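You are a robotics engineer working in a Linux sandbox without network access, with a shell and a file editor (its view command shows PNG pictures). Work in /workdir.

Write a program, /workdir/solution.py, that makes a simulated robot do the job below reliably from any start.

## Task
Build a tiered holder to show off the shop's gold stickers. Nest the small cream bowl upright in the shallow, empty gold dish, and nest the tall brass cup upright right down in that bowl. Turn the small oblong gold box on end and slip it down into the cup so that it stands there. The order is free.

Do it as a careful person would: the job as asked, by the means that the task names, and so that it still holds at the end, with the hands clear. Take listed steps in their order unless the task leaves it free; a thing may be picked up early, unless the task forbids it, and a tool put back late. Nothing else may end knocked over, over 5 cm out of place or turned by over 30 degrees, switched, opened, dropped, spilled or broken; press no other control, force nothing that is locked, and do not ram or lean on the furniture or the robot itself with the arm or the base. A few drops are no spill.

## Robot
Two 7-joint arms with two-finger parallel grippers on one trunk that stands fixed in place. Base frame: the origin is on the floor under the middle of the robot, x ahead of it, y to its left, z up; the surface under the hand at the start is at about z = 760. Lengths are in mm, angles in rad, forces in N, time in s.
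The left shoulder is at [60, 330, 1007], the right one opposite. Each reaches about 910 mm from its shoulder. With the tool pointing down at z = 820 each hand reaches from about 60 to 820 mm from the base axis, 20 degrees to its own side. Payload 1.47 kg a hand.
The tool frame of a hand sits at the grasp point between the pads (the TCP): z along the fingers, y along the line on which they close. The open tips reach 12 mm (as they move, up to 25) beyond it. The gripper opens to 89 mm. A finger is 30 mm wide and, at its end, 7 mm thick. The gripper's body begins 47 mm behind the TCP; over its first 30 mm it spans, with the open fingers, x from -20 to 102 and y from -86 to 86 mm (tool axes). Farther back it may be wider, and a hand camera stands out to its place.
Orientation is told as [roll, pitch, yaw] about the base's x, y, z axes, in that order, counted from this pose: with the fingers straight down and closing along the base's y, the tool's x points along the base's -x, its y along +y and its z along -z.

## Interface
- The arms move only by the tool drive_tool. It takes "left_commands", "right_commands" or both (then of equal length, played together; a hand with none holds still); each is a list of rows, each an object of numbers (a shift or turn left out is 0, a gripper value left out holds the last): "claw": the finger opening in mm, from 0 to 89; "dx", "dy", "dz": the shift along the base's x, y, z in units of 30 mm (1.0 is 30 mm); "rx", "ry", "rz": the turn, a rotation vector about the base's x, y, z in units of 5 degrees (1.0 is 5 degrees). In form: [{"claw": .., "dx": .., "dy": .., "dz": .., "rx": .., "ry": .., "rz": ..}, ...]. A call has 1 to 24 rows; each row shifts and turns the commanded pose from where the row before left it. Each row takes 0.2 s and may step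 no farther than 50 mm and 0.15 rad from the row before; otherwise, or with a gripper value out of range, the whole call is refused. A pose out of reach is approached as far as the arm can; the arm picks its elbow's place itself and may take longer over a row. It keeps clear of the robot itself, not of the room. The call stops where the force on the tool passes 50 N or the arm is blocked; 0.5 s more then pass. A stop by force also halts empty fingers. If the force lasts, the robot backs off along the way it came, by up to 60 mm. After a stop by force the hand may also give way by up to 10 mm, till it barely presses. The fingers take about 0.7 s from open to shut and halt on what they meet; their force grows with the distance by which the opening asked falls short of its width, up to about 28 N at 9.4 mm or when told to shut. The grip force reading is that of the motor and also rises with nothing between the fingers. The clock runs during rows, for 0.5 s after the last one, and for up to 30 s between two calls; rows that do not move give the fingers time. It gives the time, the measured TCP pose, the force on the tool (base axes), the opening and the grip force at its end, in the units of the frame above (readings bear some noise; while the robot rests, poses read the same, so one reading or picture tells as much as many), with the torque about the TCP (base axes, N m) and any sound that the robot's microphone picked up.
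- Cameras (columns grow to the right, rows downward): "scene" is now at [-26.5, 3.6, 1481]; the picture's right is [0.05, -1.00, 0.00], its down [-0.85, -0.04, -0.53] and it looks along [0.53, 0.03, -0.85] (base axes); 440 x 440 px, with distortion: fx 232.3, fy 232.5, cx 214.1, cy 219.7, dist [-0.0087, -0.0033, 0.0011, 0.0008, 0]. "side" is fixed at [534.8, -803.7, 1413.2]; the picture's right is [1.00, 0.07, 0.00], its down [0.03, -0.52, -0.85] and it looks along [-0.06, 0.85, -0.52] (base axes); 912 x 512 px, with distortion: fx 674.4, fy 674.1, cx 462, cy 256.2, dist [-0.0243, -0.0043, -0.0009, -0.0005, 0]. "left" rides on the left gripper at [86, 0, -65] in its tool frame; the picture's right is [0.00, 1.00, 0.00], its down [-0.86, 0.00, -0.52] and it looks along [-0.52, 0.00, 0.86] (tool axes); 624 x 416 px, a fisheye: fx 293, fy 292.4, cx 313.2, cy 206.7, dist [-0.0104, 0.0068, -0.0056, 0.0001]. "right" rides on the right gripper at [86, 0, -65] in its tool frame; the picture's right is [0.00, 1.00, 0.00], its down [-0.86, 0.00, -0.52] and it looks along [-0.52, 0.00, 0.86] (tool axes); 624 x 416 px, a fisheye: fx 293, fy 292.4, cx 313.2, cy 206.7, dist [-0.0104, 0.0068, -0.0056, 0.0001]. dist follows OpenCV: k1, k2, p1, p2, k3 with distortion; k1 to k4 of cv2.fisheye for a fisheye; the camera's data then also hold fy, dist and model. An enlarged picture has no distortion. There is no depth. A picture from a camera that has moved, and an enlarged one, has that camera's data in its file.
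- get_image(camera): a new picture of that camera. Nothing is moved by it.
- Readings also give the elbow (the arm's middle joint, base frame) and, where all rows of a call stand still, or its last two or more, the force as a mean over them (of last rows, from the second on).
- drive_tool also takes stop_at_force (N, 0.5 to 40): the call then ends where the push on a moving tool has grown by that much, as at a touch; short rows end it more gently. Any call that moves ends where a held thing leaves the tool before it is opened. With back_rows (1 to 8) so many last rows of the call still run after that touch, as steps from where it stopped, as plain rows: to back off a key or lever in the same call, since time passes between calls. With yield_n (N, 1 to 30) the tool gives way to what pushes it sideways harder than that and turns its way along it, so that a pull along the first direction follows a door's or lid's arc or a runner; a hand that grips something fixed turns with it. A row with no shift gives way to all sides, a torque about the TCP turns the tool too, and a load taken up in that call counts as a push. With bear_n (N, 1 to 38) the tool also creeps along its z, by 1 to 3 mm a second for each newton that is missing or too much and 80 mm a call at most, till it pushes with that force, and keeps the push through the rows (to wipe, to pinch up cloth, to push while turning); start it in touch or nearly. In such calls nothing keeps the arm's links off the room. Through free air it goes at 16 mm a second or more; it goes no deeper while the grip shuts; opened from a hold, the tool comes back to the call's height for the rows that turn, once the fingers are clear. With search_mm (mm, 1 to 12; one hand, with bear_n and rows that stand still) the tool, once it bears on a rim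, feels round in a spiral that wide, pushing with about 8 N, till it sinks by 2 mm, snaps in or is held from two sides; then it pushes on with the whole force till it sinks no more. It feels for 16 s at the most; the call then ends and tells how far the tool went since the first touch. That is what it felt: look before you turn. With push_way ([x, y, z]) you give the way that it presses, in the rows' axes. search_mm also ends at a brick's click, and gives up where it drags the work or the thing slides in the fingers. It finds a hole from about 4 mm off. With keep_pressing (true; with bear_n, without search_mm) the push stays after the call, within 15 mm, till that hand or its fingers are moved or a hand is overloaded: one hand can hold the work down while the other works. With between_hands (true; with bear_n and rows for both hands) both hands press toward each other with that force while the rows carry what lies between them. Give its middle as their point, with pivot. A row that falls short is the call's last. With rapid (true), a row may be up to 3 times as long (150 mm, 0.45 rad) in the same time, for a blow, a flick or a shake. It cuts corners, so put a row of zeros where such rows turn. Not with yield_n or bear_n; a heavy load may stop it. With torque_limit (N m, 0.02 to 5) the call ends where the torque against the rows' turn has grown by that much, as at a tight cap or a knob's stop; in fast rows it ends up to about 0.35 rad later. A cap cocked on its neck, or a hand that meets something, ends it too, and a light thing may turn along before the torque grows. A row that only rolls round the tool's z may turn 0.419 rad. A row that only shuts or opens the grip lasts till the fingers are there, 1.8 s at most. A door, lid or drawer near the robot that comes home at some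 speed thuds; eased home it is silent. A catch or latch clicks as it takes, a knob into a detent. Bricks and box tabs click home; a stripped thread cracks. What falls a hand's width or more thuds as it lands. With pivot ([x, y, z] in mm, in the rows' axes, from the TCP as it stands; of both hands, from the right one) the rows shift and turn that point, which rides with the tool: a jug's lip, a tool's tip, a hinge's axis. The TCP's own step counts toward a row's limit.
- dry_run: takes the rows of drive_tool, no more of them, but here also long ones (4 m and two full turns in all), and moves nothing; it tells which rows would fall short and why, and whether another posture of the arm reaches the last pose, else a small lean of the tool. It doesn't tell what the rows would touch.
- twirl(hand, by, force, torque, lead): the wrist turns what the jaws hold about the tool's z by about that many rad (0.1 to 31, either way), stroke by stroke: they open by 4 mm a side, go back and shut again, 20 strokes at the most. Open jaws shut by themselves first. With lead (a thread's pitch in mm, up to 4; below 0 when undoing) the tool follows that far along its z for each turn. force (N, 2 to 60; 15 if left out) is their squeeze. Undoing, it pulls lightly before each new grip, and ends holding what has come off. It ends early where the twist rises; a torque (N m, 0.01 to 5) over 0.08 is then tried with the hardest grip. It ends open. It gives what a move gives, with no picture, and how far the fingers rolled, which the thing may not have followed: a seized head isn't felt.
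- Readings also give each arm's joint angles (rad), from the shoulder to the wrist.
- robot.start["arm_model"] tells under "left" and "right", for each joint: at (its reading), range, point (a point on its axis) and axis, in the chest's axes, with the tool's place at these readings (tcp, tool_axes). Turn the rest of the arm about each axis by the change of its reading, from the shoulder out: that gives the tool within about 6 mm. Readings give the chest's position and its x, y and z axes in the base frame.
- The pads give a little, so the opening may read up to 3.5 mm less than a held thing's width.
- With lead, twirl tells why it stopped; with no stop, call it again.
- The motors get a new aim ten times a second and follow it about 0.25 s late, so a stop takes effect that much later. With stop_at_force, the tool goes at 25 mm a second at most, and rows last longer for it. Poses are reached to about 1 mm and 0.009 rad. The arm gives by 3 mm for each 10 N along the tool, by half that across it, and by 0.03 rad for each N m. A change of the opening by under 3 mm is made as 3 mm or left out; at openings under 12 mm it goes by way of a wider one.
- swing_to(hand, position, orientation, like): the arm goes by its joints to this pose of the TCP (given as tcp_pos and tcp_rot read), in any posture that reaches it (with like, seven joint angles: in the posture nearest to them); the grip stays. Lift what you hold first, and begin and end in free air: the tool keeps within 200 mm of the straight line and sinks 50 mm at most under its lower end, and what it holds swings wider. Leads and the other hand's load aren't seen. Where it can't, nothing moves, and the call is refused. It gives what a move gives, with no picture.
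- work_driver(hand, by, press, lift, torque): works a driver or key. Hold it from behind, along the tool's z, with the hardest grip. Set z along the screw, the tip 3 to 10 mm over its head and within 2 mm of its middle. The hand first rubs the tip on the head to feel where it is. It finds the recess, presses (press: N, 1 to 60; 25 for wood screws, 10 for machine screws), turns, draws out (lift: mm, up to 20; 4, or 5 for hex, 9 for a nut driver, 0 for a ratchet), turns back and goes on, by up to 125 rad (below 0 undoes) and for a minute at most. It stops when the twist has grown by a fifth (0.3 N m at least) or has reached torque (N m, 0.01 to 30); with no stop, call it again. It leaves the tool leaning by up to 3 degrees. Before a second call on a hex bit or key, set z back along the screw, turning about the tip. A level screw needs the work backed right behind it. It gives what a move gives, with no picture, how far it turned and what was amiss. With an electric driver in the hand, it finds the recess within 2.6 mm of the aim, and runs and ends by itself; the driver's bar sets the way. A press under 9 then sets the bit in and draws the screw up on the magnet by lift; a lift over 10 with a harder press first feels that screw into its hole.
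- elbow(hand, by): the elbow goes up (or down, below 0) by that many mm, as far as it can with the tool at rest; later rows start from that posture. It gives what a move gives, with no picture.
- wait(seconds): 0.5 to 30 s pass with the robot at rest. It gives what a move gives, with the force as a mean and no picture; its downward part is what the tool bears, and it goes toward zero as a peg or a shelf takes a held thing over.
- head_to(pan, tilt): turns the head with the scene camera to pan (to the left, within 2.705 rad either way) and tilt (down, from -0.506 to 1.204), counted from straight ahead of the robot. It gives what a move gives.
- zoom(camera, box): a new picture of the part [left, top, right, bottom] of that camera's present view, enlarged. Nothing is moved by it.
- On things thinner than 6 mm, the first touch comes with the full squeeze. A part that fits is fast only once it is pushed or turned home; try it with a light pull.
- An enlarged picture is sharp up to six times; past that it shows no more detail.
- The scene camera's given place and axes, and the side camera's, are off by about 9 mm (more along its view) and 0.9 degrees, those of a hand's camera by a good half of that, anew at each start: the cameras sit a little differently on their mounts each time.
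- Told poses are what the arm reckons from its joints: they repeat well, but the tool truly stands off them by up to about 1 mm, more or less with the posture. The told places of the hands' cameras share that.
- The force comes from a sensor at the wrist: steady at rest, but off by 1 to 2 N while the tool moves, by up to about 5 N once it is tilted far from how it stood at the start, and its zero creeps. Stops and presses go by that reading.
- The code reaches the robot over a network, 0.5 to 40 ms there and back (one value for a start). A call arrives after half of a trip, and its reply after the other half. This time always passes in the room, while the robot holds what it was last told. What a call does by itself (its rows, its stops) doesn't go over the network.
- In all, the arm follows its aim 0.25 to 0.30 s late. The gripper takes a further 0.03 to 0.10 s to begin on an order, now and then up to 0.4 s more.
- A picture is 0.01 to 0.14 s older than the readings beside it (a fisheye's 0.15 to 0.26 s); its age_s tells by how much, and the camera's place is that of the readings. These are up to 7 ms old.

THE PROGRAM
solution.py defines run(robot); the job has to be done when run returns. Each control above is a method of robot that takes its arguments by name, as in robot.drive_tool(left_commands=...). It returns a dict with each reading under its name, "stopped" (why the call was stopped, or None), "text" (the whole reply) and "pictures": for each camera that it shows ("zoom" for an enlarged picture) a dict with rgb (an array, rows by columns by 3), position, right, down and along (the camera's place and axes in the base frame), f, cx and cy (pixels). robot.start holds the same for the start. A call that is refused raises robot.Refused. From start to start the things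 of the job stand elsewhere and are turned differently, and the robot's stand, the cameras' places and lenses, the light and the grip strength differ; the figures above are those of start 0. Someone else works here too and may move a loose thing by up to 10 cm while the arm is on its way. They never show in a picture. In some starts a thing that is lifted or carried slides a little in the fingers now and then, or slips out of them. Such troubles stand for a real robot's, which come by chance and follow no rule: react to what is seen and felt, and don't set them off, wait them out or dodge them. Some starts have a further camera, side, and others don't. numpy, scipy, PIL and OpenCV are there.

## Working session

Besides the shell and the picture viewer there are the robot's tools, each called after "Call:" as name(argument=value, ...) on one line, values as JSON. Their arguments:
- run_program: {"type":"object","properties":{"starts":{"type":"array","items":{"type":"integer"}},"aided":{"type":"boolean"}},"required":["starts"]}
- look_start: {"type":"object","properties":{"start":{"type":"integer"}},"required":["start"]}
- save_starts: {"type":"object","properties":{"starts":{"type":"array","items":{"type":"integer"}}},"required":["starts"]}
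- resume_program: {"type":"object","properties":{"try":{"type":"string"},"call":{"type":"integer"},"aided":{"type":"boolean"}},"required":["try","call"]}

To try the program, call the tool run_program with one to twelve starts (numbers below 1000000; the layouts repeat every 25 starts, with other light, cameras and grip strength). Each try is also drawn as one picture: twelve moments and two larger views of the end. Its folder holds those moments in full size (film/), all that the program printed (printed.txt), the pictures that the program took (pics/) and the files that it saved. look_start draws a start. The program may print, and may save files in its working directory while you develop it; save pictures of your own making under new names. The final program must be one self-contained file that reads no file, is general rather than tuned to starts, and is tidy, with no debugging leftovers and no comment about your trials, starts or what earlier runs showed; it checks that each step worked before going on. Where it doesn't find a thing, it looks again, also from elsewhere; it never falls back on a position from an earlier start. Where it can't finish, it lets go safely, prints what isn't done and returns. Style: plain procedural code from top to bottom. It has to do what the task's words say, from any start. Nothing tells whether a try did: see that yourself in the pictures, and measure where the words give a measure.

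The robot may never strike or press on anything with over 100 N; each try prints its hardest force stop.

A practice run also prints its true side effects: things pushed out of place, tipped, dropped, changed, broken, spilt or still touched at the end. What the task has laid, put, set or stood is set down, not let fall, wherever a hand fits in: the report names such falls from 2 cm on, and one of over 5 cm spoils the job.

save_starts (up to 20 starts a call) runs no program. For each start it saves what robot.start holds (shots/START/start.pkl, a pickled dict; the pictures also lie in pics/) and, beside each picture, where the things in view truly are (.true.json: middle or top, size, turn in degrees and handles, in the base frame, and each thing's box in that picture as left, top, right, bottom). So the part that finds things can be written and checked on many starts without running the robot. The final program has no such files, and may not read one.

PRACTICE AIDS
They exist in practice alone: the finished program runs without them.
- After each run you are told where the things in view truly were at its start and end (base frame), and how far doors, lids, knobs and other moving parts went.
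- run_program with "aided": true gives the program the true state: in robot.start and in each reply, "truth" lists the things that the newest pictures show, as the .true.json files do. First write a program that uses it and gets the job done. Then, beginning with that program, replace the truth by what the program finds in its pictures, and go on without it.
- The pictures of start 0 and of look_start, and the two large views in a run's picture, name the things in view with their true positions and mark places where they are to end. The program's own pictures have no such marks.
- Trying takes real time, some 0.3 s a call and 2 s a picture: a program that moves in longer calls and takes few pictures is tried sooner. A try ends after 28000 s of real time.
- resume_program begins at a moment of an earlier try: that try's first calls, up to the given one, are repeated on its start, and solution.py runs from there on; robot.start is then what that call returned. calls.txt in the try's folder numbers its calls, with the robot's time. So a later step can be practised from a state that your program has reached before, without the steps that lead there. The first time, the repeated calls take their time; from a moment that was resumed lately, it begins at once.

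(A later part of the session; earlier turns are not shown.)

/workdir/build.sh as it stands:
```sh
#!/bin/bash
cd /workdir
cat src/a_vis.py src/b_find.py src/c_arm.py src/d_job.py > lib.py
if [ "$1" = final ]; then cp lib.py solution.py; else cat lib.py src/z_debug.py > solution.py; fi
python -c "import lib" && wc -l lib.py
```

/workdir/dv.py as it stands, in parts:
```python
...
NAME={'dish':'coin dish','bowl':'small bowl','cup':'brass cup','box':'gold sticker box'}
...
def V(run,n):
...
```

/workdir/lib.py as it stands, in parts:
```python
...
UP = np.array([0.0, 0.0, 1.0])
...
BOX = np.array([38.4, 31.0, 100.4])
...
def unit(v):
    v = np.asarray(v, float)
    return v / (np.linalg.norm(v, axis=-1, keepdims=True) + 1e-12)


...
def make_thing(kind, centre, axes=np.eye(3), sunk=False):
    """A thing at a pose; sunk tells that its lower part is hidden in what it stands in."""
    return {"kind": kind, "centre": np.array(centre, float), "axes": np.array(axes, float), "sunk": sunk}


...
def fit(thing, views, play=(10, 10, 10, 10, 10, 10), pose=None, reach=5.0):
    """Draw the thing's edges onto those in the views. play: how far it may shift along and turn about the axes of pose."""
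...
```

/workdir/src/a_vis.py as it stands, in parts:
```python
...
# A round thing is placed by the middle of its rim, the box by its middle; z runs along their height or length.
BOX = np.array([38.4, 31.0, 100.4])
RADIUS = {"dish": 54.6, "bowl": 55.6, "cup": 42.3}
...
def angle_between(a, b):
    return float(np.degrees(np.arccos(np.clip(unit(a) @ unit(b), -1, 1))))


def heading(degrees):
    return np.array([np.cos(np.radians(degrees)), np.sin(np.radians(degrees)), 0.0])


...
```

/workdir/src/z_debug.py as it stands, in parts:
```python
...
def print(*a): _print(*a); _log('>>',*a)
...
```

View /workdir/v/a.png

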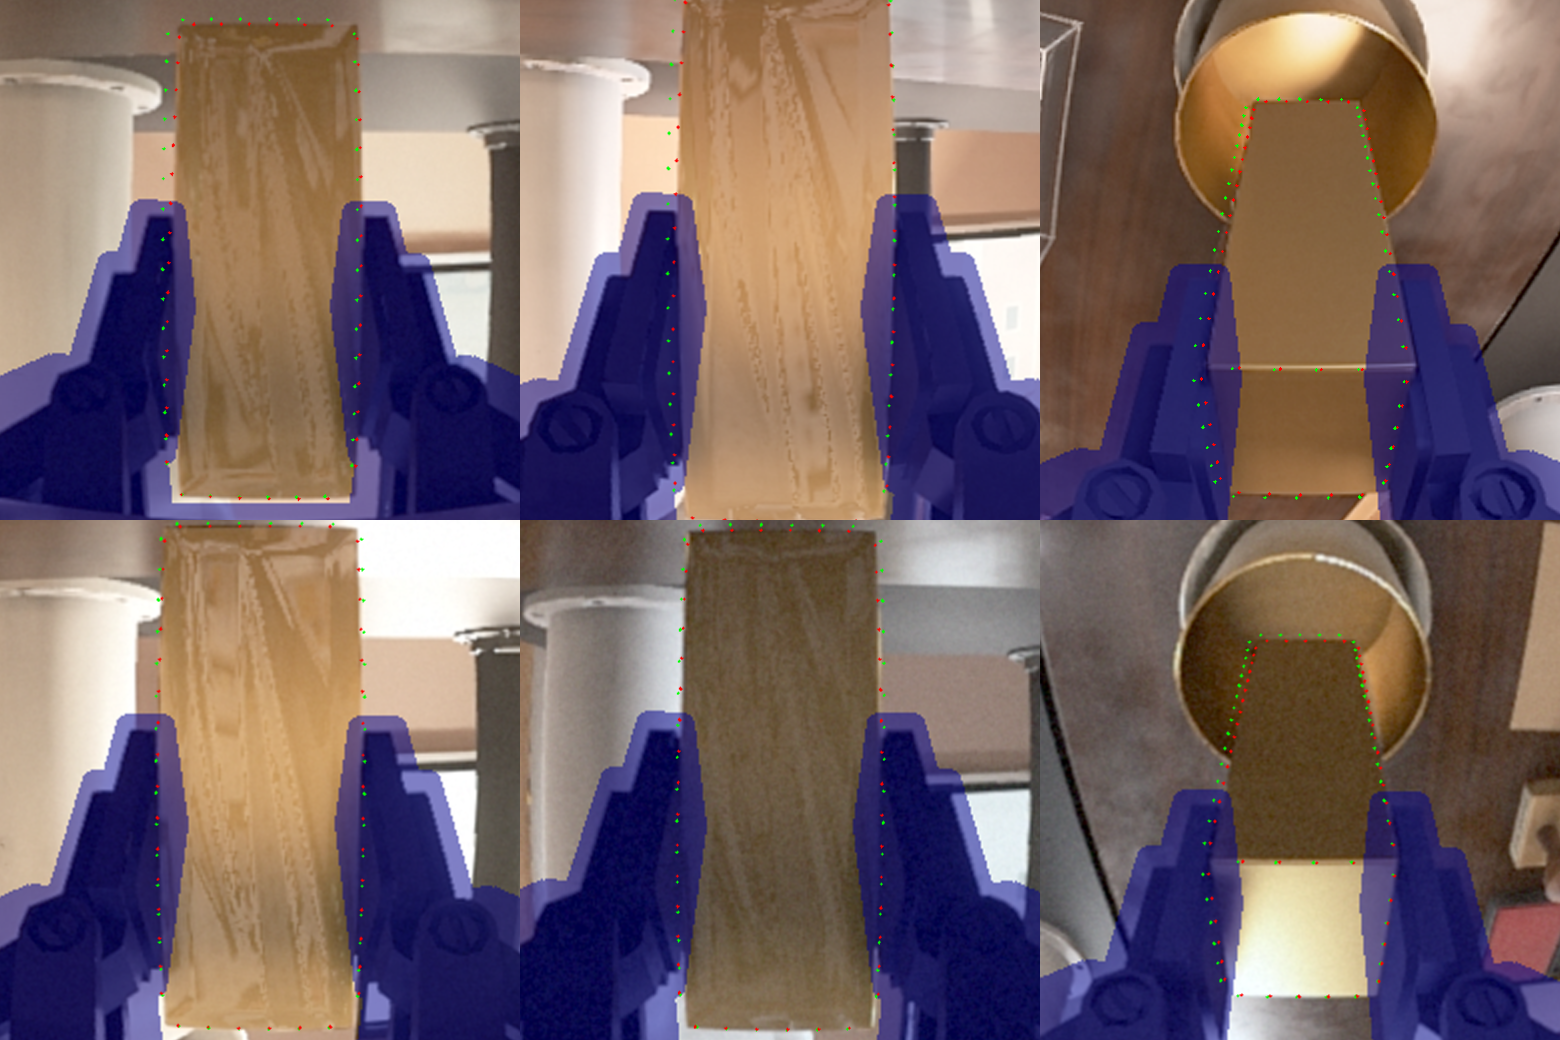

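```bash
cd /workdir && cat > t22.py <<'E'
from dv import *
import lib
S=[]
for d in sorted(glob.glob('runs/01[01]_*')):
    run=d[5:]
    for l in open(d+'/log.txt'):
        m=re.search(r'held (\d+) box .*lean ([\d.]+)',l)
        if not m: continue
        v=V(run,int(m[1])); T=v['T'][NAME['box']]
        if abs(T.get('tilt')-90)>1: continue
        a=v['pose'][1]; slanted=a[2,2]>-0.9
        y=unit(a[:,1]*[1,1,0]); x=np.cross(y,UP)
        axes=np.column_stack([y,-x,UP]) if slanted else np.column_stack([x,y,UP])
        c=np.array(T['centre']); c-=y*((c-v['pose'][0])@y)
        S.append((slanted,v,make_thing('box',c,axes),x))
for size in ([38.4,31,100.4],[38,31,100],[37.5,30.5,100],[37,30,100],[37.5,31,100.4]):
    lib.BOX[:]=size
    for sl in (True,False):
        R=[]
        for s,v,t,x in S:
            if s==sl:
                g=fit(t,[v],(3,.3,3,.5,4,.2),v['pose']); R.append([57.3*g['axes'][:,2]@x,(g['centre']-t['centre'])@x,(g['centre']-t['centre'])[2],100*g['support']])
        print(size,sl,len(R),np.mean(R,0),np.std(R,0))
E
python t22.py
```

```text
[38.4, 31, 100.4] True 23 [-3.4  2.   0.1 91. ] [1.1 0.7 0.4 8. ]
[38.4, 31, 100.4] False 22 [ 0.8  1.7 -1.5 90.7] [1.5 1.  0.9 8.1]
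[38, 31, 100] True 23 [-2.5  1.7  0.4 91.7] [1.  1.4 0.8 6.6]
[38, 31, 100] False 22 [ 0.8  1.4 -1.1 90.8] [1.5 1.  0.9 7.9]
[37.5, 30.5, 100] True 23 [-1.3  1.2  0.5 91.8] [0.7 1.4 0.7 6.5]
[37.5, 30.5, 100] False 22 [ 0.6  0.4 -0.2 90.7] [1.5 1.  0.9 7.7]
[37, 30, 100] True 23 [-0.2  0.6  0.6 92.4] [0.8 1.5 0.7 5.7]
[37, 30, 100] False 22 [ 0.4 -0.6  0.6 90.1] [1.5 1.  0.8 8.3]
[37.5, 31, 100.4] True 23 [-1.   1.8  0.6 92. ] [0.7 1.5 0.7 6.2]
[37.5, 31, 100.4] False 22 [ 0.6  1.  -0.9 90.7] [1.5 1.  0.9 7.9]
```

```bash
cd /workdir && cat > t23.py <<'E'
from dv import *
import lib
S=[]
for d in sorted(glob.glob('runs/01[01]_*')):
    run=d[5:]
    for l in open(d+'/log.txt'):
        m=re.search(r'recognise \[(\d+), (\d+)\] box .*lean ([\d.]+)',l)
        if not m or float(m[3])<80: continue
        vs=[V(run,int(m[1])),V(run,int(m[2]))]; T=vs[0]['T'][NAME['box']]
        z=heading(-92); t=make_thing('box',T['centre'],np.column_stack([np.cross(UP,z),UP,z]))
        S.append((vs,t))
for size in ([38.4,31,100.4],[37.5,30.5,100]):
    lib.BOX[:]=size; R=[]
    for vs,t in S:
        g=fit(t,vs); R.append([*(g['centre']-t['centre']),angle_between(g['axes'][:,1],UP),100*g['support']])
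    print(size,len(R),np.mean(R,0),np.std(R,0),np.min(R,0))
E
python t23.py; sed -i 's/BOX = np.array(\[38.4, 31.0, 100.4\])/BOX = np.array([37.5, 30.5, 100.0])/' src/a_vis.py; ./build.sh
```

```text
[38.4, 31, 100.4] 20 [ 1.7 -5.7 15.8 19.8 17.5] [9.5 1.5 4.  3.8 3.9] [-11.5  -7.9   9.9  15.6  13.6]
[37.5, 30.5, 100] 20 [ 1.7 -5.4 16.1 20.1 16.4] [10.7  1.6  4.4  3.7  4.6] [-12.3  -7.5  10.9  16.5  12.8]
1088 lib.py
```

Call:
run_program(starts=[213,214,215,216,217,218,219,220,221,222,223,224], aided=true)

```text
start 213: the program ran to its end; ended at 296 s after 196 calls; force stops 0; side effects: none; picture: runs/012_start213/film.png
truly, at the start (base frame, mm): small bowl middle [363.0, -215.0, 784.0], turned 171.0 degrees; coin dish top [389.0, 60.0, 762.0], turned -79.0 degrees; brass cup middle [225.0, 98.0, 810.0], turned 88.0 degrees; bead bowl top [363.0, -215.0, 765.0], turned 171.0 degrees; gold sticker box middle [817.0, 83.0, 775.0], turned -92.0 degrees; brass cup top [225.0, 98.0, 764.0], turned 88.0 degrees; sticker pack middle [496.0, 245.0, 817.0], turned -90.0 degrees; sticker pack middle [524.0, 250.0, 819.0], turned -90.0 degrees; sticker pack middle [538.0, 255.0, 821.0], turned -90.0 degrees; sticker pack middle [582.0, 232.0, 825.0], turned -90.0 degrees; sticker pack middle [552.0, 263.0, 817.0], turned -90.0 degrees; sticker pack middle [566.0, 248.0, 817.0], turned -90.0 degrees; sticker pack middle [595.0, 245.0, 819.0], turned -90.0 degrees; wooden rubber stamp middle [490.0, -100.0, 799.0], turned -90.0 degrees; sticker pack middle [609.0, 234.0, 822.0], turned -90.0 degrees; clear tray middle [552.0, 248.0, 785.0], turned -90.0 degrees
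truly, at the end (base frame, mm): small bowl middle [389.0, 63.0, 788.0], turned -148.0 degrees; coin dish top [389.0, 60.0, 762.0], turned -79.0 degrees; brass cup middle [389.0, 63.0, 831.0], turned 90.0 degrees; bead bowl top [389.0, 63.0, 769.0], turned -148.0 degrees; gold sticker box middle [388.0, 64.0, 835.0], turned -93.0 degrees; brass cup top [390.0, 62.0, 785.0], turned 90.0 degrees; wrapping cloth middle [339.0, -581.0, 760.0], its own corners [[183.0, -422.0, 761.0], [181.0, -725.0, 761.0], [485.0, -733.0, 761.0], [487.0, -431.0, 761.0]], 100% lying open; postal scale tare button middle [529.0, -655.0, 779.0], slid to -0.0 (shut 0.0, open 2.0); eraser middle [485.0, 775.0, 766.0], turned -20.0 degrees; polishing block middle [400.0, 850.0, 786.0], turned -90.0 degrees; backing card middle [540.0, -360.0, 761.0], turned -92.0 degrees; sticker pack middle [496.0, 245.0, 817.0], turned -90.0 degrees; box lid middle [265.0, 935.0, 857.0], turned -87.0 degrees; postal scale middle [615.0, -600.0, 769.0], turned -90.0 degrees
truly, parts that move: stamp frame slides from 0 (shut) to 14 (open) mm: -0 at the start, -0 to -0 on the way, -0 at the end; wrapping drawer slides from 0 (shut) to 300 (open) mm: 0 at the start, 0 to 0 on the way, 0 at the end; postal scale tare button slides from 0 (shut) to 2 (open) mm: -0 at the start, -0 to -0 on the way, -0 at the end; tape drawer slides from 0 (shut) to 300 (open) mm: 0 at the start, 0 to 0 on the way, 0 at the end
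The bowl stands in the dish.
The cup stands in the bowl.
The box stands in the cup.

start 214: the program ran to its end; ended at 270 s after 187 calls; force stops 0; side effects: none; picture: runs/012_start214/film.png
truly, at the start (base frame, mm): small bowl middle [308.0, -237.0, 784.0], turned -123.0 degrees; coin dish top [378.0, 53.0, 762.0], turned -120.0 degrees; brass cup middle [284.0, 210.0, 810.0], turned 39.0 degrees; bead bowl top [308.0, -237.0, 765.0], turned -123.0 degrees; gold sticker box middle [817.0, 83.0, 775.0], turned -92.0 degrees; brass cup top [284.0, 210.0, 764.0], turned 39.0 degrees; sticker pack middle [496.0, 245.0, 817.0], turned -90.0 degrees; sticker pack middle [524.0, 250.0, 819.0], turned -90.0 degrees; sticker pack middle [538.0, 255.0, 821.0], turned -90.0 degrees; sticker pack middle [582.0, 232.0, 825.0], turned -90.0 degrees; sticker pack middle [552.0, 263.0, 817.0], turned -90.0 degrees; sticker pack middle [566.0, 248.0, 817.0], turned -90.0 degrees; wooden rubber stamp middle [490.0, -100.0, 799.0], turned -90.0 degrees; sticker pack middle [595.0, 245.0, 819.0], turned -90.0 degrees; sticker pack middle [609.0, 234.0, 822.0], turned -90.0 degrees; coin dish middle [378.0, 53.0, 769.0], turned -120.0 degrees
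truly, at the end (base frame, mm): small bowl middle [379.0, 56.0, 788.0], turned -101.0 degrees; coin dish top [378.0, 53.0, 762.0], turned -120.0 degrees; brass cup middle [379.0, 56.0, 831.0], turned 40.0 degrees; bead bowl top [379.0, 56.0, 769.0], turned -101.0 degrees; gold sticker box middle [376.0, 57.0, 835.0], turned -51.0 degrees; brass cup top [380.0, 55.0, 785.0], turned 40.0 degrees; wrapping cloth middle [339.0, -581.0, 760.0], its own corners [[183.0, -422.0, 761.0], [181.0, -725.0, 761.0], [485.0, -733.0, 761.0], [487.0, -431.0, 761.0]], 100% lying open; postal scale tare button middle [529.0, -655.0, 779.0], slid to -0.0 (shut 0.0, open 2.0); eraser middle [485.0, 775.0, 766.0], turned -20.0 degrees; polishing block middle [400.0, 850.0, 786.0], turned -90.0 degrees; backing card middle [540.0, -360.0, 761.0], turned -92.0 degrees; sticker pack middle [496.0, 245.0, 817.0], turned -90.0 degrees; box lid middle [265.0, 935.0, 857.0], turned -87.0 degrees; postal scale middle [615.0, -600.0, 769.0], turned -90.0 degrees
truly, parts that move: stamp frame slides from 0 (shut) to 14 (open) mm: -0 at the start, -0 to -0 on the way, -0 at the end; wrapping drawer slides from 0 (shut) to 300 (open) mm: 0 at the start, 0 to 0 on the way, 0 at the end; postal scale tare button slides from 0 (shut) to 2 (open) mm: -0 at the start, -0 to -0 on the way, -0 at the end; tape drawer slides from 0 (shut) to 300 (open) mm: 0 at the start, 0 to 0 on the way, 0 at the end
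The bowl stands in the dish.
The cup stands in the bowl.
The box stands in the cup.

start 215: the program ran to its end; ended at 304 s after 211 calls; force stops 0; side effects: none; picture: runs/012_start215/film.png
truly, at the start (base frame, mm): small bowl middle [257.0, -197.0, 784.0], turned -52.0 degrees; coin dish top [340.0, 41.0, 762.0], turned -40.0 degrees; brass cup middle [266.0, 192.0, 810.0], turned -140.0 degrees; bead bowl top [257.0, -197.0, 765.0], turned -52.0 degrees; gold sticker box middle [817.0, 33.0, 775.0], turned -92.0 degrees; brass cup top [266.0, 192.0, 764.0], turned -140.0 degrees; sticker pack middle [496.0, 195.0, 817.0], turned -90.0 degrees; sticker pack middle [524.0, 200.0, 819.0], turned -90.0 degrees; sticker pack middle [538.0, 205.0, 821.0], turned -90.0 degrees; sticker pack middle [552.0, 213.0, 817.0], turned -90.0 degrees; coin dish middle [340.0, 41.0, 769.0], turned -40.0 degrees; sticker pack middle [566.0, 198.0, 817.0], turned -90.0 degrees; sticker pack middle [582.0, 182.0, 825.0], turned -90.0 degrees; sticker pack middle [595.0, 195.0, 819.0], turned -90.0 degrees; clear tray middle [552.0, 198.0, 785.0], turned -90.0 degrees; sticker pack middle [609.0, 184.0, 822.0], turned -90.0 degrees
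truly, at the end (base frame, mm): small bowl middle [342.0, 41.0, 788.0], turned -52.0 degrees; coin dish top [340.0, 41.0, 762.0], turned -39.0 degrees; brass cup middle [341.0, 41.0, 831.0], turned -138.0 degrees; bead bowl top [342.0, 41.0, 769.0], turned -52.0 degrees; gold sticker box middle [332.0, 45.0, 835.0], turned -91.0 degrees; brass cup top [343.0, 41.0, 785.0], turned -138.0 degrees; wrapping cloth middle [339.0, -631.0, 760.0], its own corners [[183.0, -472.0, 761.0], [181.0, -775.0, 761.0], [485.0, -783.0, 761.0], [487.0, -481.0, 761.0]], 100% lying open; polishing block middle [400.0, 800.0, 786.0], turned -90.0 degrees; box lid middle [265.0, 885.0, 857.0], turned -87.0 degrees; eraser middle [485.0, 725.0, 766.0], turned -20.0 degrees; postal scale tare button middle [529.0, -705.0, 779.0], slid to -0.0 (shut 0.0, open 2.0); backing card middle [540.0, -410.0, 761.0], turned -92.0 degrees; gift box middle [265.0, 885.0, 808.0], turned -87.0 degrees; card drawer middle [380.0, 683.0, 659.0], slid to 0.0 (shut 0.0, open 300.0)
truly, parts that move: card drawer slides from 0 (shut) to 300 (open) mm: 0 at the start, 0 to 0 on the way, 0 at the end; stamp frame slides from 0 (shut) to 14 (open) mm: -0 at the start, -0 to -0 on the way, -0 at the end; wrapping drawer slides from 0 (shut) to 300 (open) mm: 0 at the start, 0 to 0 on the way, 0 at the end; postal scale tare button slides from 0 (shut) to 2 (open) mm: -0 at the start, -0 to -0 on the way, -0 at the end; tape drawer slides from 0 (shut) to 300 (open) mm: 0 at the start, 0 to 0 on the way, 0 at the end
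While working on the cup: the hand met something on its way to the cup
The bowl stands in the dish.
The cup stands in the bowl.
The box stands in the cup.

start 216: the program ran to its end; ended at 275 s after 184 calls; force stops 0; side effects: none; picture: runs/012_start216/film.png
truly, at the start (base frame, mm): small bowl middle [243.0, 15.0, 784.0], turned -176.0 degrees; coin dish top [326.0, 166.0, 762.0], turned -69.0 degrees; brass cup middle [305.0, 366.0, 810.0], turned 119.0 degrees; bead bowl top [243.0, 15.0, 765.0], turned -176.0 degrees; gold sticker box middle [817.0, 83.0, 775.0], turned -92.0 degrees; brass cup top [305.0, 366.0, 764.0], turned 119.0 degrees; wooden rubber stamp middle [490.0, -100.0, 799.0], turned -90.0 degrees; sticker pack middle [496.0, 245.0, 817.0], turned -90.0 degrees; sticker pack middle [524.0, 250.0, 819.0], turned -90.0 degrees; sticker pack middle [538.0, 255.0, 821.0], turned -90.0 degrees; sticker pack middle [552.0, 263.0, 817.0], turned -90.0 degrees; kraft card middle [500.0, 30.0, 760.0], turned -93.0 degrees; eraser middle [485.0, 775.0, 766.0], turned -20.0 degrees; sticker pack middle [566.0, 248.0, 817.0], turned -90.0 degrees; coin dish middle [326.0, 166.0, 769.0], turned -69.0 degrees; sticker pack middle [582.0, 232.0, 825.0], turned -90.0 degrees
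truly, at the end (base frame, mm): small bowl middle [326.0, 167.0, 788.0], turned -175.0 degrees; coin dish top [326.0, 166.0, 762.0], turned -69.0 degrees; brass cup middle [326.0, 167.0, 831.0], turned 121.0 degrees; bead bowl top [326.0, 167.0, 769.0], turned -175.0 degrees; gold sticker box middle [325.0, 167.0, 835.0], turned -52.0 degrees; brass cup top [327.0, 167.0, 785.0], turned 121.0 degrees; wrapping cloth middle [339.0, -581.0, 760.0], its own corners [[183.0, -422.0, 761.0], [181.0, -725.0, 761.0], [485.0, -733.0, 761.0], [487.0, -431.0, 761.0]], 100% lying open; postal scale tare button middle [529.0, -655.0, 779.0], slid to -0.0 (shut 0.0, open 2.0); eraser middle [485.0, 775.0, 766.0], turned -20.0 degrees; polishing block middle [400.0, 850.0, 786.0], turned -90.0 degrees; backing card middle [540.0, -360.0, 761.0], turned -92.0 degrees; sticker pack middle [496.0, 245.0, 817.0], turned -90.0 degrees; postal scale middle [615.0, -600.0, 769.0], turned -90.0 degrees; box lid middle [265.0, 935.0, 857.0], turned -87.0 degrees
truly, parts that move: stamp frame slides from 0 (shut) to 14 (open) mm: -0 at the start, -0 to -0 on the way, -0 at the end; wrapping drawer slides from 0 (shut) to 300 (open) mm: 0 at the start, 0 to 0 on the way, 0 at the end; postal scale tare button slides from 0 (shut) to 2 (open) mm: -0 at the start, -0 to -0 on the way, -0 at the end; tape drawer slides from 0 (shut) to 300 (open) mm: 0 at the start, 0 to 0 on the way, 0 at the end
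The bowl stands in the dish.
The cup stands in the bowl.
The box stands in the cup.

start 217: the program ran to its end; ended at 275 s after 186 calls; force stops 0; side effects: none; picture: runs/012_start217/film.png
truly, at the start (base frame, mm): small bowl middle [383.0, -115.0, 784.0], turned -88.0 degrees; coin dish top [327.0, 119.0, 762.0], turned 134.0 degrees; brass cup middle [369.0, 361.0, 810.0], turned 73.0 degrees; bead bowl top [383.0, -115.0, 765.0], turned -88.0 degrees; gold sticker box middle [817.0, 83.0, 775.0], turned -92.0 degrees; brass cup top [369.0, 361.0, 764.0], turned 73.0 degrees; wooden rubber stamp middle [490.0, -100.0, 799.0], turned -90.0 degrees; ink pad middle [540.0, -230.0, 768.0], turned -90.0 degrees; kraft card middle [500.0, 30.0, 760.0], turned -93.0 degrees; sticker pack middle [496.0, 245.0, 817.0], turned -90.0 degrees; sticker pack middle [524.0, 250.0, 819.0], turned -90.0 degrees; sticker pack middle [538.0, 255.0, 821.0], turned -90.0 degrees; greeting card box middle [699.0, -48.0, 793.0], turned -90.0 degrees; sticker pack middle [552.0, 263.0, 817.0], turned -90.0 degrees; sticker pack middle [566.0, 248.0, 817.0], turned -90.0 degrees; greeting card box middle [699.0, -48.0, 771.0], turned -90.0 degrees
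truly, at the end (base frame, mm): small bowl middle [326.0, 122.0, 788.0], turned -87.0 degrees; coin dish top [327.0, 119.0, 762.0], turned 134.0 degrees; brass cup middle [325.0, 122.0, 831.0], turned 75.0 degrees; bead bowl top [326.0, 122.0, 769.0], turned -87.0 degrees; gold sticker box middle [323.0, 125.0, 835.0], turned -73.0 degrees; brass cup top [326.0, 122.0, 785.0], turned 75.0 degrees; wrapping cloth middle [339.0, -581.0, 760.0], its own corners [[183.0, -422.0, 761.0], [181.0, -725.0, 761.0], [485.0, -733.0, 761.0], [487.0, -431.0, 761.0]], 100% lying open; postal scale tare button middle [529.0, -655.0, 779.0], slid to -0.0 (shut 0.0, open 2.0); eraser middle [485.0, 775.0, 766.0], turned -20.0 degrees; polishing block middle [400.0, 850.0, 786.0], turned -90.0 degrees; backing card middle [540.0, -360.0, 761.0], turned -92.0 degrees; sticker pack middle [496.0, 245.0, 817.0], turned -90.0 degrees; box lid middle [265.0, 935.0, 857.0], turned -87.0 degrees; postal scale middle [615.0, -600.0, 769.0], turned -90.0 degrees
truly, parts that move: stamp frame slides from 0 (shut) to 14 (open) mm: -0 at the start, -0 to -0 on the way, -0 at the end; wrapping drawer slides from 0 (shut) to 300 (open) mm: 0 at the start, 0 to 0 on the way, 0 at the end; postal scale tare button slides from 0 (shut) to 2 (open) mm: -0 at the start, -0 to -0 on the way, -0 at the end; tape drawer slides from 0 (shut) to 300 (open) mm: 0 at the start, 0 to 0 on the way, 0 at the end
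The bowl stands in the dish.
The cup stands in the bowl.
The box stands in the cup.

start 218: the program ran to its end; ended at 277 s after 187 calls; force stops 0; side effects: none; picture: runs/012_start218/film.png
truly, at the start (base frame, mm): small bowl middle [335.0, -151.0, 784.0], turned 180.0 degrees; coin dish top [262.0, 84.0, 762.0], turned -49.0 degrees; brass cup middle [379.0, 261.0, 810.0], turned 46.0 degrees; bead bowl top [335.0, -151.0, 765.0], turned 180.0 degrees; gold sticker box middle [817.0, 83.0, 775.0], turned -92.0 degrees; brass cup top [379.0, 261.0, 764.0], turned 46.0 degrees; sticker pack middle [496.0, 245.0, 817.0], turned -90.0 degrees; sticker pack middle [524.0, 250.0, 819.0], turned -90.0 degrees; sticker pack middle [538.0, 255.0, 821.0], turned -90.0 degrees; sticker pack middle [552.0, 263.0, 817.0], turned -90.0 degrees; sticker pack middle [566.0, 248.0, 817.0], turned -90.0 degrees; sticker pack middle [582.0, 232.0, 825.0], turned -90.0 degrees; wooden rubber stamp middle [490.0, -100.0, 799.0], turned -90.0 degrees; sticker pack middle [595.0, 245.0, 819.0], turned -90.0 degrees; clear tray middle [552.0, 248.0, 785.0], turned -90.0 degrees; sticker pack middle [609.0, 234.0, 822.0], turned -90.0 degrees
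truly, at the end (base frame, mm): small bowl middle [262.0, 85.0, 788.0], turned 179.0 degrees; coin dish top [262.0, 84.0, 762.0], turned -49.0 degrees; brass cup middle [262.0, 85.0, 831.0], turned 50.0 degrees; bead bowl top [262.0, 85.0, 769.0], turned 179.0 degrees; gold sticker box middle [258.0, 85.0, 835.0], turned -91.0 degrees; brass cup top [263.0, 85.0, 785.0], turned 50.0 degrees; wrapping cloth middle [339.0, -581.0, 760.0], its own corners [[183.0, -422.0, 761.0], [181.0, -725.0, 761.0], [485.0, -733.0, 761.0], [487.0, -431.0, 761.0]], 100% lying open; postal scale tare button middle [529.0, -655.0, 779.0], slid to -0.0 (shut 0.0, open 2.0); eraser middle [485.0, 775.0, 766.0], turned -20.0 degrees; polishing block middle [400.0, 850.0, 786.0], turned -90.0 degrees; backing card middle [540.0, -360.0, 761.0], turned -92.0 degrees; sticker pack middle [496.0, 245.0, 817.0], turned -90.0 degrees; box lid middle [265.0, 935.0, 857.0], turned -87.0 degrees; postal scale middle [615.0, -600.0, 769.0], turned -90.0 degrees; sticker pack middle [524.0, 250.0, 819.0], turned -90.0 degrees
truly, parts that move: stamp frame slides from 0 (shut) to 14 (open) mm: -0 at the start, -0 to -0 on the way, -0 at the end; wrapping drawer slides from 0 (shut) to 300 (open) mm: 0 at the start, 0 to 0 on the way, 0 at the end; postal scale tare button slides from 0 (shut) to 2 (open) mm: -0 at the start, -0 to -0 on the way, -0 at the end; tape drawer slides from 0 (shut) to 300 (open) mm: 0 at the start, 0 to 0 on the way, 0 at the end
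The bowl stands in the dish.
The cup stands in the bowl.
The box stands in the cup.

start 219: the program ran to its end; ended at 282 s after 191 calls; force stops 0; side effects: none; picture: runs/012_start219/film.png
truly, at the start (base frame, mm): small bowl middle [299.0, -153.0, 784.0], turned -99.0 degrees; coin dish top [324.0, 6.0, 762.0], turned -156.0 degrees; brass cup middle [316.0, 244.0, 810.0], turned -174.0 degrees; bead bowl top [299.0, -153.0, 765.0], turned -99.0 degrees; gold sticker box middle [817.0, 33.0, 775.0], turned -92.0 degrees; brass cup top [316.0, 244.0, 764.0], turned -174.0 degrees; sticker pack middle [496.0, 195.0, 817.0], turned -90.0 degrees; sticker pack middle [524.0, 200.0, 819.0], turned -90.0 degrees; sticker pack middle [538.0, 205.0, 821.0], turned -90.0 degrees; sticker pack middle [552.0, 213.0, 817.0], turned -90.0 degrees; sticker pack middle [566.0, 198.0, 817.0], turned -90.0 degrees; wooden rubber stamp middle [490.0, -150.0, 799.0], turned -90.0 degrees; sticker pack middle [582.0, 182.0, 825.0], turned -90.0 degrees; coin dish middle [324.0, 6.0, 769.0], turned -156.0 degrees; sticker pack middle [595.0, 195.0, 819.0], turned -90.0 degrees; clear tray middle [552.0, 198.0, 785.0], turned -90.0 degrees
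truly, at the end (base frame, mm): small bowl middle [325.0, 6.0, 788.0], turned -99.0 degrees; coin dish top [324.0, 6.0, 762.0], turned -156.0 degrees; brass cup middle [325.0, 6.0, 831.0], turned -174.0 degrees; bead bowl top [325.0, 6.0, 769.0], turned -99.0 degrees; gold sticker box middle [323.0, 7.0, 835.0], turned -132.0 degrees; brass cup top [326.0, 6.0, 785.0], turned -174.0 degrees; wrapping cloth middle [339.0, -631.0, 760.0], its own corners [[183.0, -472.0, 761.0], [181.0, -775.0, 761.0], [485.0, -783.0, 761.0], [487.0, -481.0, 761.0]], 100% lying open; polishing block middle [400.0, 800.0, 786.0], turned -90.0 degrees; box lid middle [265.0, 885.0, 857.0], turned -87.0 degrees; eraser middle [485.0, 725.0, 766.0], turned -20.0 degrees; postal scale tare button middle [529.0, -705.0, 779.0], slid to -0.0 (shut 0.0, open 2.0); backing card middle [540.0, -410.0, 761.0], turned -92.0 degrees; gift box middle [265.0, 885.0, 808.0], turned -87.0 degrees; card drawer middle [380.0, 683.0, 659.0], slid to 0.0 (shut 0.0, open 300.0)
truly, parts that move: stamp frame slides from 0 (shut) to 14 (open) mm: -0 at the start, -0 to -0 on the way, -0 at the end; wrapping drawer slides from 0 (shut) to 300 (open) mm: 0 at the start, 0 to 0 on the way, 0 at the end; postal scale tare button slides from 0 (shut) to 2 (open) mm: -0 at the start, -0 to -0 on the way, -0 at the end; card drawer slides from 0 (shut) to 300 (open) mm: 0 at the start, 0 to 0 on the way, 0 at the end; tape drawer slides from 0 (shut) to 300 (open) mm: 0 at the start, 0 to 0 on the way, 0 at the end
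The bowl stands in the dish.
The cup stands in the bowl.
The box stands in the cup.

start 220: the program ran to its end; ended at 289 s after 193 calls; force stops 0; side effects: none; picture: runs/012_start220/film.png
truly, at the start (base frame, mm): small bowl middle [307.0, -281.0, 784.0], turned -146.0 degrees; coin dish top [336.0, -70.0, 762.0], turned -136.0 degrees; brass cup middle [294.0, 182.0, 810.0], turned 3.0 degrees; bead bowl top [307.0, -281.0, 765.0], turned -146.0 degrees; gold sticker box middle [817.0, -17.0, 775.0], turned -92.0 degrees; brass cup top [294.0, 182.0, 764.0], turned 3.0 degrees; wooden rubber stamp middle [490.0, -200.0, 799.0], turned -90.0 degrees; sticker pack middle [496.0, 145.0, 817.0], turned -90.0 degrees; sticker pack middle [524.0, 150.0, 819.0], turned -90.0 degrees; ink pad middle [540.0, -330.0, 768.0], turned -90.0 degrees; sticker pack middle [538.0, 155.0, 821.0], turned -90.0 degrees; sticker pack middle [552.0, 163.0, 817.0], turned -90.0 degrees; coin dish middle [336.0, -70.0, 769.0], turned -136.0 degrees; sticker pack middle [566.0, 148.0, 817.0], turned -90.0 degrees; sticker pack middle [582.0, 132.0, 825.0], turned -90.0 degrees; sticker pack middle [595.0, 145.0, 819.0], turned -90.0 degrees
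truly, at the end (base frame, mm): small bowl middle [338.0, -68.0, 788.0], turned -148.0 degrees; coin dish top [336.0, -70.0, 762.0], turned -136.0 degrees; brass cup middle [338.0, -68.0, 831.0], turned 4.0 degrees; bead bowl top [338.0, -68.0, 769.0], turned -148.0 degrees; gold sticker box middle [336.0, -67.0, 835.0], turned -32.0 degrees; brass cup top [339.0, -68.0, 785.0], turned 4.0 degrees; wrapping cloth middle [339.0, -681.0, 760.0], its own corners [[183.0, -522.0, 761.0], [181.0, -825.0, 761.0], [485.0, -833.0, 761.0], [487.0, -531.0, 761.0]], 100% lying open; polishing block middle [400.0, 750.0, 786.0], turned -90.0 degrees; eraser middle [485.0, 675.0, 766.0], turned -20.0 degrees; gift box middle [265.0, 835.0, 808.0], turned -87.0 degrees; backing card middle [540.0, -460.0, 761.0], turned -92.0 degrees; postal scale tare button middle [529.0, -755.0, 779.0], slid to -0.0 (shut 0.0, open 2.0); ink pad middle [540.0, -330.0, 768.0], turned -90.0 degrees; beeswax polish tin middle [400.0, 845.0, 773.0], turned -90.0 degrees
truly, parts that move: wrapping drawer slides from 0 (shut) to 300 (open) mm: 0 at the start, 0 to 0 on the way, 0 at the end; postal scale tare button slides from 0 (shut) to 2 (open) mm: -0 at the start, -0 to -0 on the way, -0 at the end; tape drawer slides from 0 (shut) to 300 (open) mm: 0 at the start, 0 to 0 on the way, 0 at the end
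While working on the box: the box met something on its way down
While making safe: the box met something on its way down
While making safe: the box met something on its way down
The bowl stands in the dish.
The cup stands in the bowl.
The box stands in the cup.

start 221: the program ran to its end; ended at 288 s after 186 calls; force stops 0; side effects: none; picture: runs/012_start221/film.png
truly, at the start (base frame, mm): small bowl middle [249.0, -136.0, 784.0], turned -19.0 degrees; coin dish top [267.0, 82.0, 762.0], turned -102.0 degrees; brass cup middle [287.0, 225.0, 810.0], turned -45.0 degrees; bead bowl top [249.0, -136.0, 765.0], turned -19.0 degrees; gold sticker box middle [817.0, 83.0, 775.0], turned -92.0 degrees; brass cup top [287.0, 225.0, 764.0], turned -45.0 degrees; wooden rubber stamp middle [490.0, -100.0, 799.0], turned -90.0 degrees; sticker pack middle [496.0, 245.0, 817.0], turned -90.0 degrees; sticker pack middle [524.0, 250.0, 819.0], turned -90.0 degrees; sticker pack middle [538.0, 255.0, 821.0], turned -90.0 degrees; sticker pack middle [552.0, 263.0, 817.0], turned -90.0 degrees; ink pad middle [540.0, -230.0, 768.0], turned -90.0 degrees; sticker pack middle [566.0, 248.0, 817.0], turned -90.0 degrees; sticker pack middle [582.0, 232.0, 825.0], turned -90.0 degrees; sticker pack middle [595.0, 245.0, 819.0], turned -90.0 degrees; sticker pack middle [609.0, 234.0, 822.0], turned -90.0 degrees
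truly, at the end (base frame, mm): small bowl middle [267.0, 81.0, 788.0], turned -16.0 degrees; coin dish top [267.0, 82.0, 762.0], turned -102.0 degrees; brass cup middle [267.0, 81.0, 831.0], turned -47.0 degrees; bead bowl top [267.0, 81.0, 769.0], turned -16.0 degrees; gold sticker box middle [266.0, 83.0, 835.0], turned -132.0 degrees; brass cup top [268.0, 81.0, 785.0], turned -47.0 degrees; wrapping cloth middle [339.0, -581.0, 760.0], its own corners [[183.0, -422.0, 761.0], [181.0, -725.0, 761.0], [485.0, -733.0, 761.0], [487.0, -431.0, 761.0]], 100% lying open; postal scale tare button middle [529.0, -655.0, 779.0], slid to -0.0 (shut 0.0, open 2.0); eraser middle [485.0, 775.0, 766.0], turned -20.0 degrees; polishing block middle [400.0, 850.0, 786.0], turned -90.0 degrees; backing card middle [540.0, -360.0, 761.0], turned -92.0 degrees; sticker pack middle [496.0, 245.0, 817.0], turned -90.0 degrees; box lid middle [265.0, 935.0, 857.0], turned -87.0 degrees; postal scale middle [615.0, -600.0, 769.0], turned -90.0 degrees
truly, parts that move: stamp frame slides from 0 (shut) to 14 (open) mm: -0 at the start, -0 to -0 on the way, -0 at the end; wrapping drawer slides from 0 (shut) to 300 (open) mm: 0 at the start, 0 to 0 on the way, 0 at the end; postal scale tare button slides from 0 (shut) to 2 (open) mm: -0 at the start, -0 to -0 on the way, -0 at the end; tape drawer slides from 0 (shut) to 300 (open) mm: 0 at the start, 0 to 0 on the way, 0 at the end
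The bowl stands in the dish.
The cup stands in the bowl.
The box stands in the cup.

start 222: the program ran to its end; ended at 889 s after 598 calls; force stops 0; side effects: clear tray was pushed out of place; picture: runs/012_start222/film.png
truly, at the start (base frame, mm): small bowl middle [357.0, -142.0, 784.0], turned 85.0 degrees; coin dish top [347.0, 58.0, 762.0], turned -135.0 degrees; brass cup middle [351.0, 229.0, 810.0], turned 131.0 degrees; bead bowl top [357.0, -142.0, 765.0], turned 85.0 degrees; gold sticker box middle [817.0, 83.0, 775.0], turned -92.0 degrees; brass cup top [351.0, 229.0, 764.0], turned 131.0 degrees; wooden rubber stamp middle [490.0, -100.0, 799.0], turned -90.0 degrees; sticker pack middle [496.0, 245.0, 817.0], turned -90.0 degrees; ink pad middle [540.0, -230.0, 768.0], turned -90.0 degrees; sticker pack middle [524.0, 250.0, 819.0], turned -90.0 degrees; sticker pack middle [538.0, 255.0, 821.0], turned -90.0 degrees; sticker pack middle [552.0, 263.0, 817.0], turned -90.0 degrees; sticker pack middle [566.0, 248.0, 817.0], turned -90.0 degrees; sticker pack middle [582.0, 232.0, 825.0], turned -90.0 degrees; sticker pack middle [595.0, 245.0, 819.0], turned -90.0 degrees; sticker pack middle [609.0, 234.0, 822.0], turned -90.0 degrees
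truly, at the end (base frame, mm): small bowl middle [349.0, 60.0, 788.0], turned 25.0 degrees; coin dish top [347.0, 58.0, 762.0], turned -135.0 degrees; brass cup middle [348.0, 60.0, 831.0], turned 132.0 degrees; bead bowl top [349.0, 60.0, 769.0], turned 25.0 degrees; gold sticker box middle [359.0, 323.0, 810.0], turned -153.0 degrees; brass cup top [349.0, 59.0, 785.0], turned 132.0 degrees; wrapping cloth middle [339.0, -581.0, 760.0], its own corners [[183.0, -422.0, 761.0], [181.0, -725.0, 761.0], [485.0, -733.0, 761.0], [487.0, -431.0, 761.0]], 100% lying open; sticker pack middle [410.0, 306.0, 817.0], turned -149.0 degrees; sticker pack middle [429.0, 284.0, 819.0], turned -149.0 degrees; postal scale tare button middle [529.0, -655.0, 779.0], slid to -0.0 (shut 0.0, open 2.0); sticker pack middle [440.0, 274.0, 821.0], turned -149.0 degrees; sticker pack middle [454.0, 267.0, 817.0], turned -149.0 degrees; sticker pack middle [449.0, 247.0, 817.0], turned -149.0 degrees; sticker pack middle [443.0, 225.0, 825.0], turned -149.0 degrees; eraser middle [485.0, 775.0, 766.0], turned -20.0 degrees; clear tray middle [441.0, 259.0, 785.0], turned -149.0 degrees
truly, parts that move: stamp frame slides from 0 (shut) to 14 (open) mm: -0 at the start, -0 to -0 on the way, -0 at the end; wrapping drawer slides from 0 (shut) to 300 (open) mm: 0 at the start, 0 to 0 on the way, 0 at the end; postal scale tare button slides from 0 (shut) to 2 (open) mm: -0 at the start, -0 to -0 on the way, -0 at the end; tape drawer slides from 0 (shut) to 300 (open) mm: 0 at the start, 0 to 0 on the way, 0 at the end; card drawer slides from 0 (shut) to 300 (open) mm: 0 at the start, 0 to 0 on the way, 0 at the end; bow notebook cover turns from 0 (shut) to 180 (open) degrees: -0 at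 the start, -0 to -0 on the way, -0 at the end; top checked notebook cover turns from 0 (shut) to 180 (open) degrees: -0 at the start, -0 to -0 on the way, -0 at the end; middle checked notebook cover turns from 0 (shut) to 180 (open) degrees: -0 at the start, -0 to -0 on the way, -0 at the end
While working on the box: the box met something on its way down
While making safe: the box met something on its way down
While making safe: the box met something on its way down
While working on the box: the box is not to be seen
While working on the box: the hand met something on its way to the box
While working on the box: the hand met something on its way to the box
While working on the box: the hand met something on its way to the box
While working on the box: the hand met something on its way to the box
While working on the box: the hand met something on its way to the box
While working on the box: the hand met something on its way to the box
While working on the box: the hand met something on its way to the box
While working on the box: the hand met something on its way to the box
While working on the box: the hand met something on its way to the box
While working on the box: the hand met something on its way to the box
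While working on the box: the hand met something on its way to the box
While working on the box: the hand met something on its way to the box
While working on the box: the hand met something on its way to the box
While working on the box: the hand met something on its way to the box
While working on the box: the hand met something on its way to the box
While working on the box: the hand met something on its way to the box
While working on the box: the hand met something on its way to the box
While working on the box: the hand met something on its way to the box
While working on the box: the hand met something on its way to the box
While working on the box: the hand met something on its way to the box
While working on the box: the hand met something on its way to the box
While working on the box: the hand met something on its way to the box
While working on the box: the hand met something on its way to the box
The bowl stands in the dish.
The cup stands in the bowl.
The box does NOT stand in the cup.

start 223: the program ran to its end; ended at 532 s after 361 calls; force stops 0; side effects: none; picture: runs/012_start223/film.png
truly, at the start (base frame, mm): small bowl middle [320.0, -101.0, 784.0], turned -110.0 degrees; coin dish top [372.0, 169.0, 762.0], turned -96.0 degrees; brass cup middle [270.0, 343.0, 810.0], turned -71.0 degrees; bead bowl top [320.0, -101.0, 765.0], turned -110.0 degrees; gold sticker box middle [817.0, 83.0, 775.0], turned -92.0 degrees; brass cup top [270.0, 343.0, 764.0], turned -71.0 degrees; sticker pack middle [538.0, 255.0, 821.0], turned -90.0 degrees; sticker pack middle [524.0, 250.0, 819.0], turned -90.0 degrees; sticker pack middle [496.0, 245.0, 817.0], turned -90.0 degrees; sticker pack middle [552.0, 263.0, 817.0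], turned -90.0 degrees; sticker pack middle [566.0, 248.0, 817.0], turned -90.0 degrees; sticker pack middle [582.0, 232.0, 825.0], turned -90.0 degrees; sticker pack middle [595.0, 245.0, 819.0], turned -90.0 degrees; sticker pack middle [609.0, 234.0, 822.0], turned -90.0 degrees; clear tray middle [552.0, 248.0, 785.0], turned -90.0 degrees; wooden rubber stamp middle [490.0, -100.0, 799.0], turned -90.0 degrees
truly, at the end (base frame, mm): small bowl middle [372.0, 170.0, 788.0], turned -113.0 degrees; coin dish top [372.0, 169.0, 762.0], turned -96.0 degrees; brass cup middle [371.0, 170.0, 831.0], turned -72.0 degrees; bead bowl top [372.0, 170.0, 769.0], turned -113.0 degrees; gold sticker box middle [304.0, 382.0, 810.0], turned -72.0 degrees; brass cup top [372.0, 170.0, 785.0], turned -72.0 degrees; wrapping cloth middle [339.0, -581.0, 760.0], its own corners [[183.0, -422.0, 761.0], [181.0, -725.0, 761.0], [485.0, -733.0, 761.0], [487.0, -431.0, 761.0]], 100% lying open; postal scale tare button middle [529.0, -655.0, 779.0], slid to -0.0 (shut 0.0, open 2.0); eraser middle [485.0, 775.0, 766.0], turned -20.0 degrees; backing card middle [540.0, -360.0, 761.0], turned -92.0 degrees; polishing block middle [400.0, 850.0, 786.0], turned -90.0 degrees; sticker pack middle [495.0, 245.0, 817.0], turned -90.0 degrees; postal scale middle [615.0, -600.0, 769.0], turned -90.0 degrees; box lid middle [265.0, 935.0, 857.0], turned -87.0 degrees
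truly, parts that move: stamp frame slides from 0 (shut) to 14 (open) mm: -0 at the start, -0 to -0 on the way, -0 at the end; wrapping drawer slides from 0 (shut) to 300 (open) mm: 0 at the start, 0 to 0 on the way, 0 at the end; postal scale tare button slides from 0 (shut) to 2 (open) mm: -0 at the start, -0 to -0 on the way, -0 at the end; tape drawer slides from 0 (shut) to 300 (open) mm: 0 at the start, 0 to 0 on the way, 0 at the end
While working on the bowl: the bowl is no longer where it was
While working on the box: it is out of reach
While working on the box: it is out of reach
While working on the box: it is out of reach
While working on the box: it is out of reach
While working on the box: it is out of reach
While working on the box: it is out of reach
While working on the box: it is out of reach
While working on the box: it is out of reach
While working on the box: it is out of reach
While working on the box: it is out of reach
While working on the box: it is out of reach
While working on the box: it is out of reach
While working on the box: it is out of reach
While working on the box: it is out of reach
While working on the box: it is out of reach
While working on the box: it is out of reach
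While working on the box: it is out of reach
While working on the box: it is out of reach
While working on the box: it is out of reach
While working on the box: it is out of reach
While working on the box: it is out of reach
While working on the box: it is out of reach
While working on the box: it is out of reach
The bowl stands in the dish.
The cup stands in the bowl.
The box does NOT stand in the cup.

start 224: the program ran to its end; ended at 314 s after 217 calls; force stops 0; side effects: none; picture: runs/012_start224/film.png
truly, at the start (base frame, mm): small bowl middle [267.0, -100.0, 784.0], turned 172.0 degrees; coin dish top [240.0, 63.0, 762.0], turned -16.0 degrees; brass cup middle [294.0, 259.0, 810.0], turned 32.0 degrees; bead bowl top [267.0, -100.0, 765.0], turned 172.0 degrees; gold sticker box middle [817.0, 83.0, 775.0], turned -92.0 degrees; brass cup top [294.0, 259.0, 764.0], turned 32.0 degrees; wooden rubber stamp middle [490.0, -100.0, 799.0], turned -90.0 degrees; sticker pack middle [496.0, 245.0, 817.0], turned -90.0 degrees; sticker pack middle [524.0, 250.0, 819.0], turned -90.0 degrees; sticker pack middle [538.0, 255.0, 821.0], turned -90.0 degrees; ink pad middle [540.0, -230.0, 768.0], turned -90.0 degrees; sticker pack middle [552.0, 263.0, 817.0], turned -90.0 degrees; sticker pack middle [566.0, 248.0, 817.0], turned -90.0 degrees; sticker pack middle [582.0, 232.0, 825.0], turned -90.0 degrees; kraft card middle [500.0, 30.0, 760.0], turned -93.0 degrees; sticker pack middle [595.0, 245.0, 819.0], turned -90.0 degrees
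truly, at the end (base frame, mm): small bowl middle [240.0, 65.0, 788.0], turned 171.0 degrees; coin dish top [240.0, 63.0, 762.0], turned -16.0 degrees; brass cup middle [240.0, 65.0, 831.0], turned 34.0 degrees; bead bowl top [240.0, 65.0, 769.0], turned 171.0 degrees; gold sticker box middle [238.0, 64.0, 835.0], turned -53.0 degrees; brass cup top [241.0, 66.0, 785.0], turned 34.0 degrees; wrapping cloth middle [339.0, -581.0, 760.0], its own corners [[183.0, -422.0, 761.0], [181.0, -725.0, 761.0], [485.0, -733.0, 761.0], [487.0, -431.0, 761.0]], 100% lying open; postal scale tare button middle [529.0, -655.0, 779.0], slid to -0.0 (shut 0.0, open 2.0); eraser middle [485.0, 775.0, 766.0], turned -20.0 degrees; polishing block middle [400.0, 850.0, 786.0], turned -90.0 degrees; backing card middle [540.0, -360.0, 761.0], turned -92.0 degrees; sticker pack middle [496.0, 245.0, 817.0], turned -90.0 degrees; postal scale middle [615.0, -600.0, 769.0], turned -90.0 degrees; sticker pack middle [524.0, 250.0, 819.0], turned -90.0 degrees
truly, parts that move: stamp frame slides from 0 (shut) to 14 (open) mm: -0 at the start, -0 to -0 on the way, -0 at the end; wrapping drawer slides from 0 (shut) to 300 (open) mm: 0 at the start, 0 to 0 on the way, 0 at the end; postal scale tare button slides from 0 (shut) to 2 (open) mm: -0 at the start, -0 to -0 on the way, -0 at the end; tape drawer slides from 0 (shut) to 300 (open) mm: 0 at the start, 0 to 0 on the way, 0 at the end
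While working on the cup: the cup is no longer where it was
The bowl stands in the dish.
The cup stands in the bowl.
The box stands in the cup.
```

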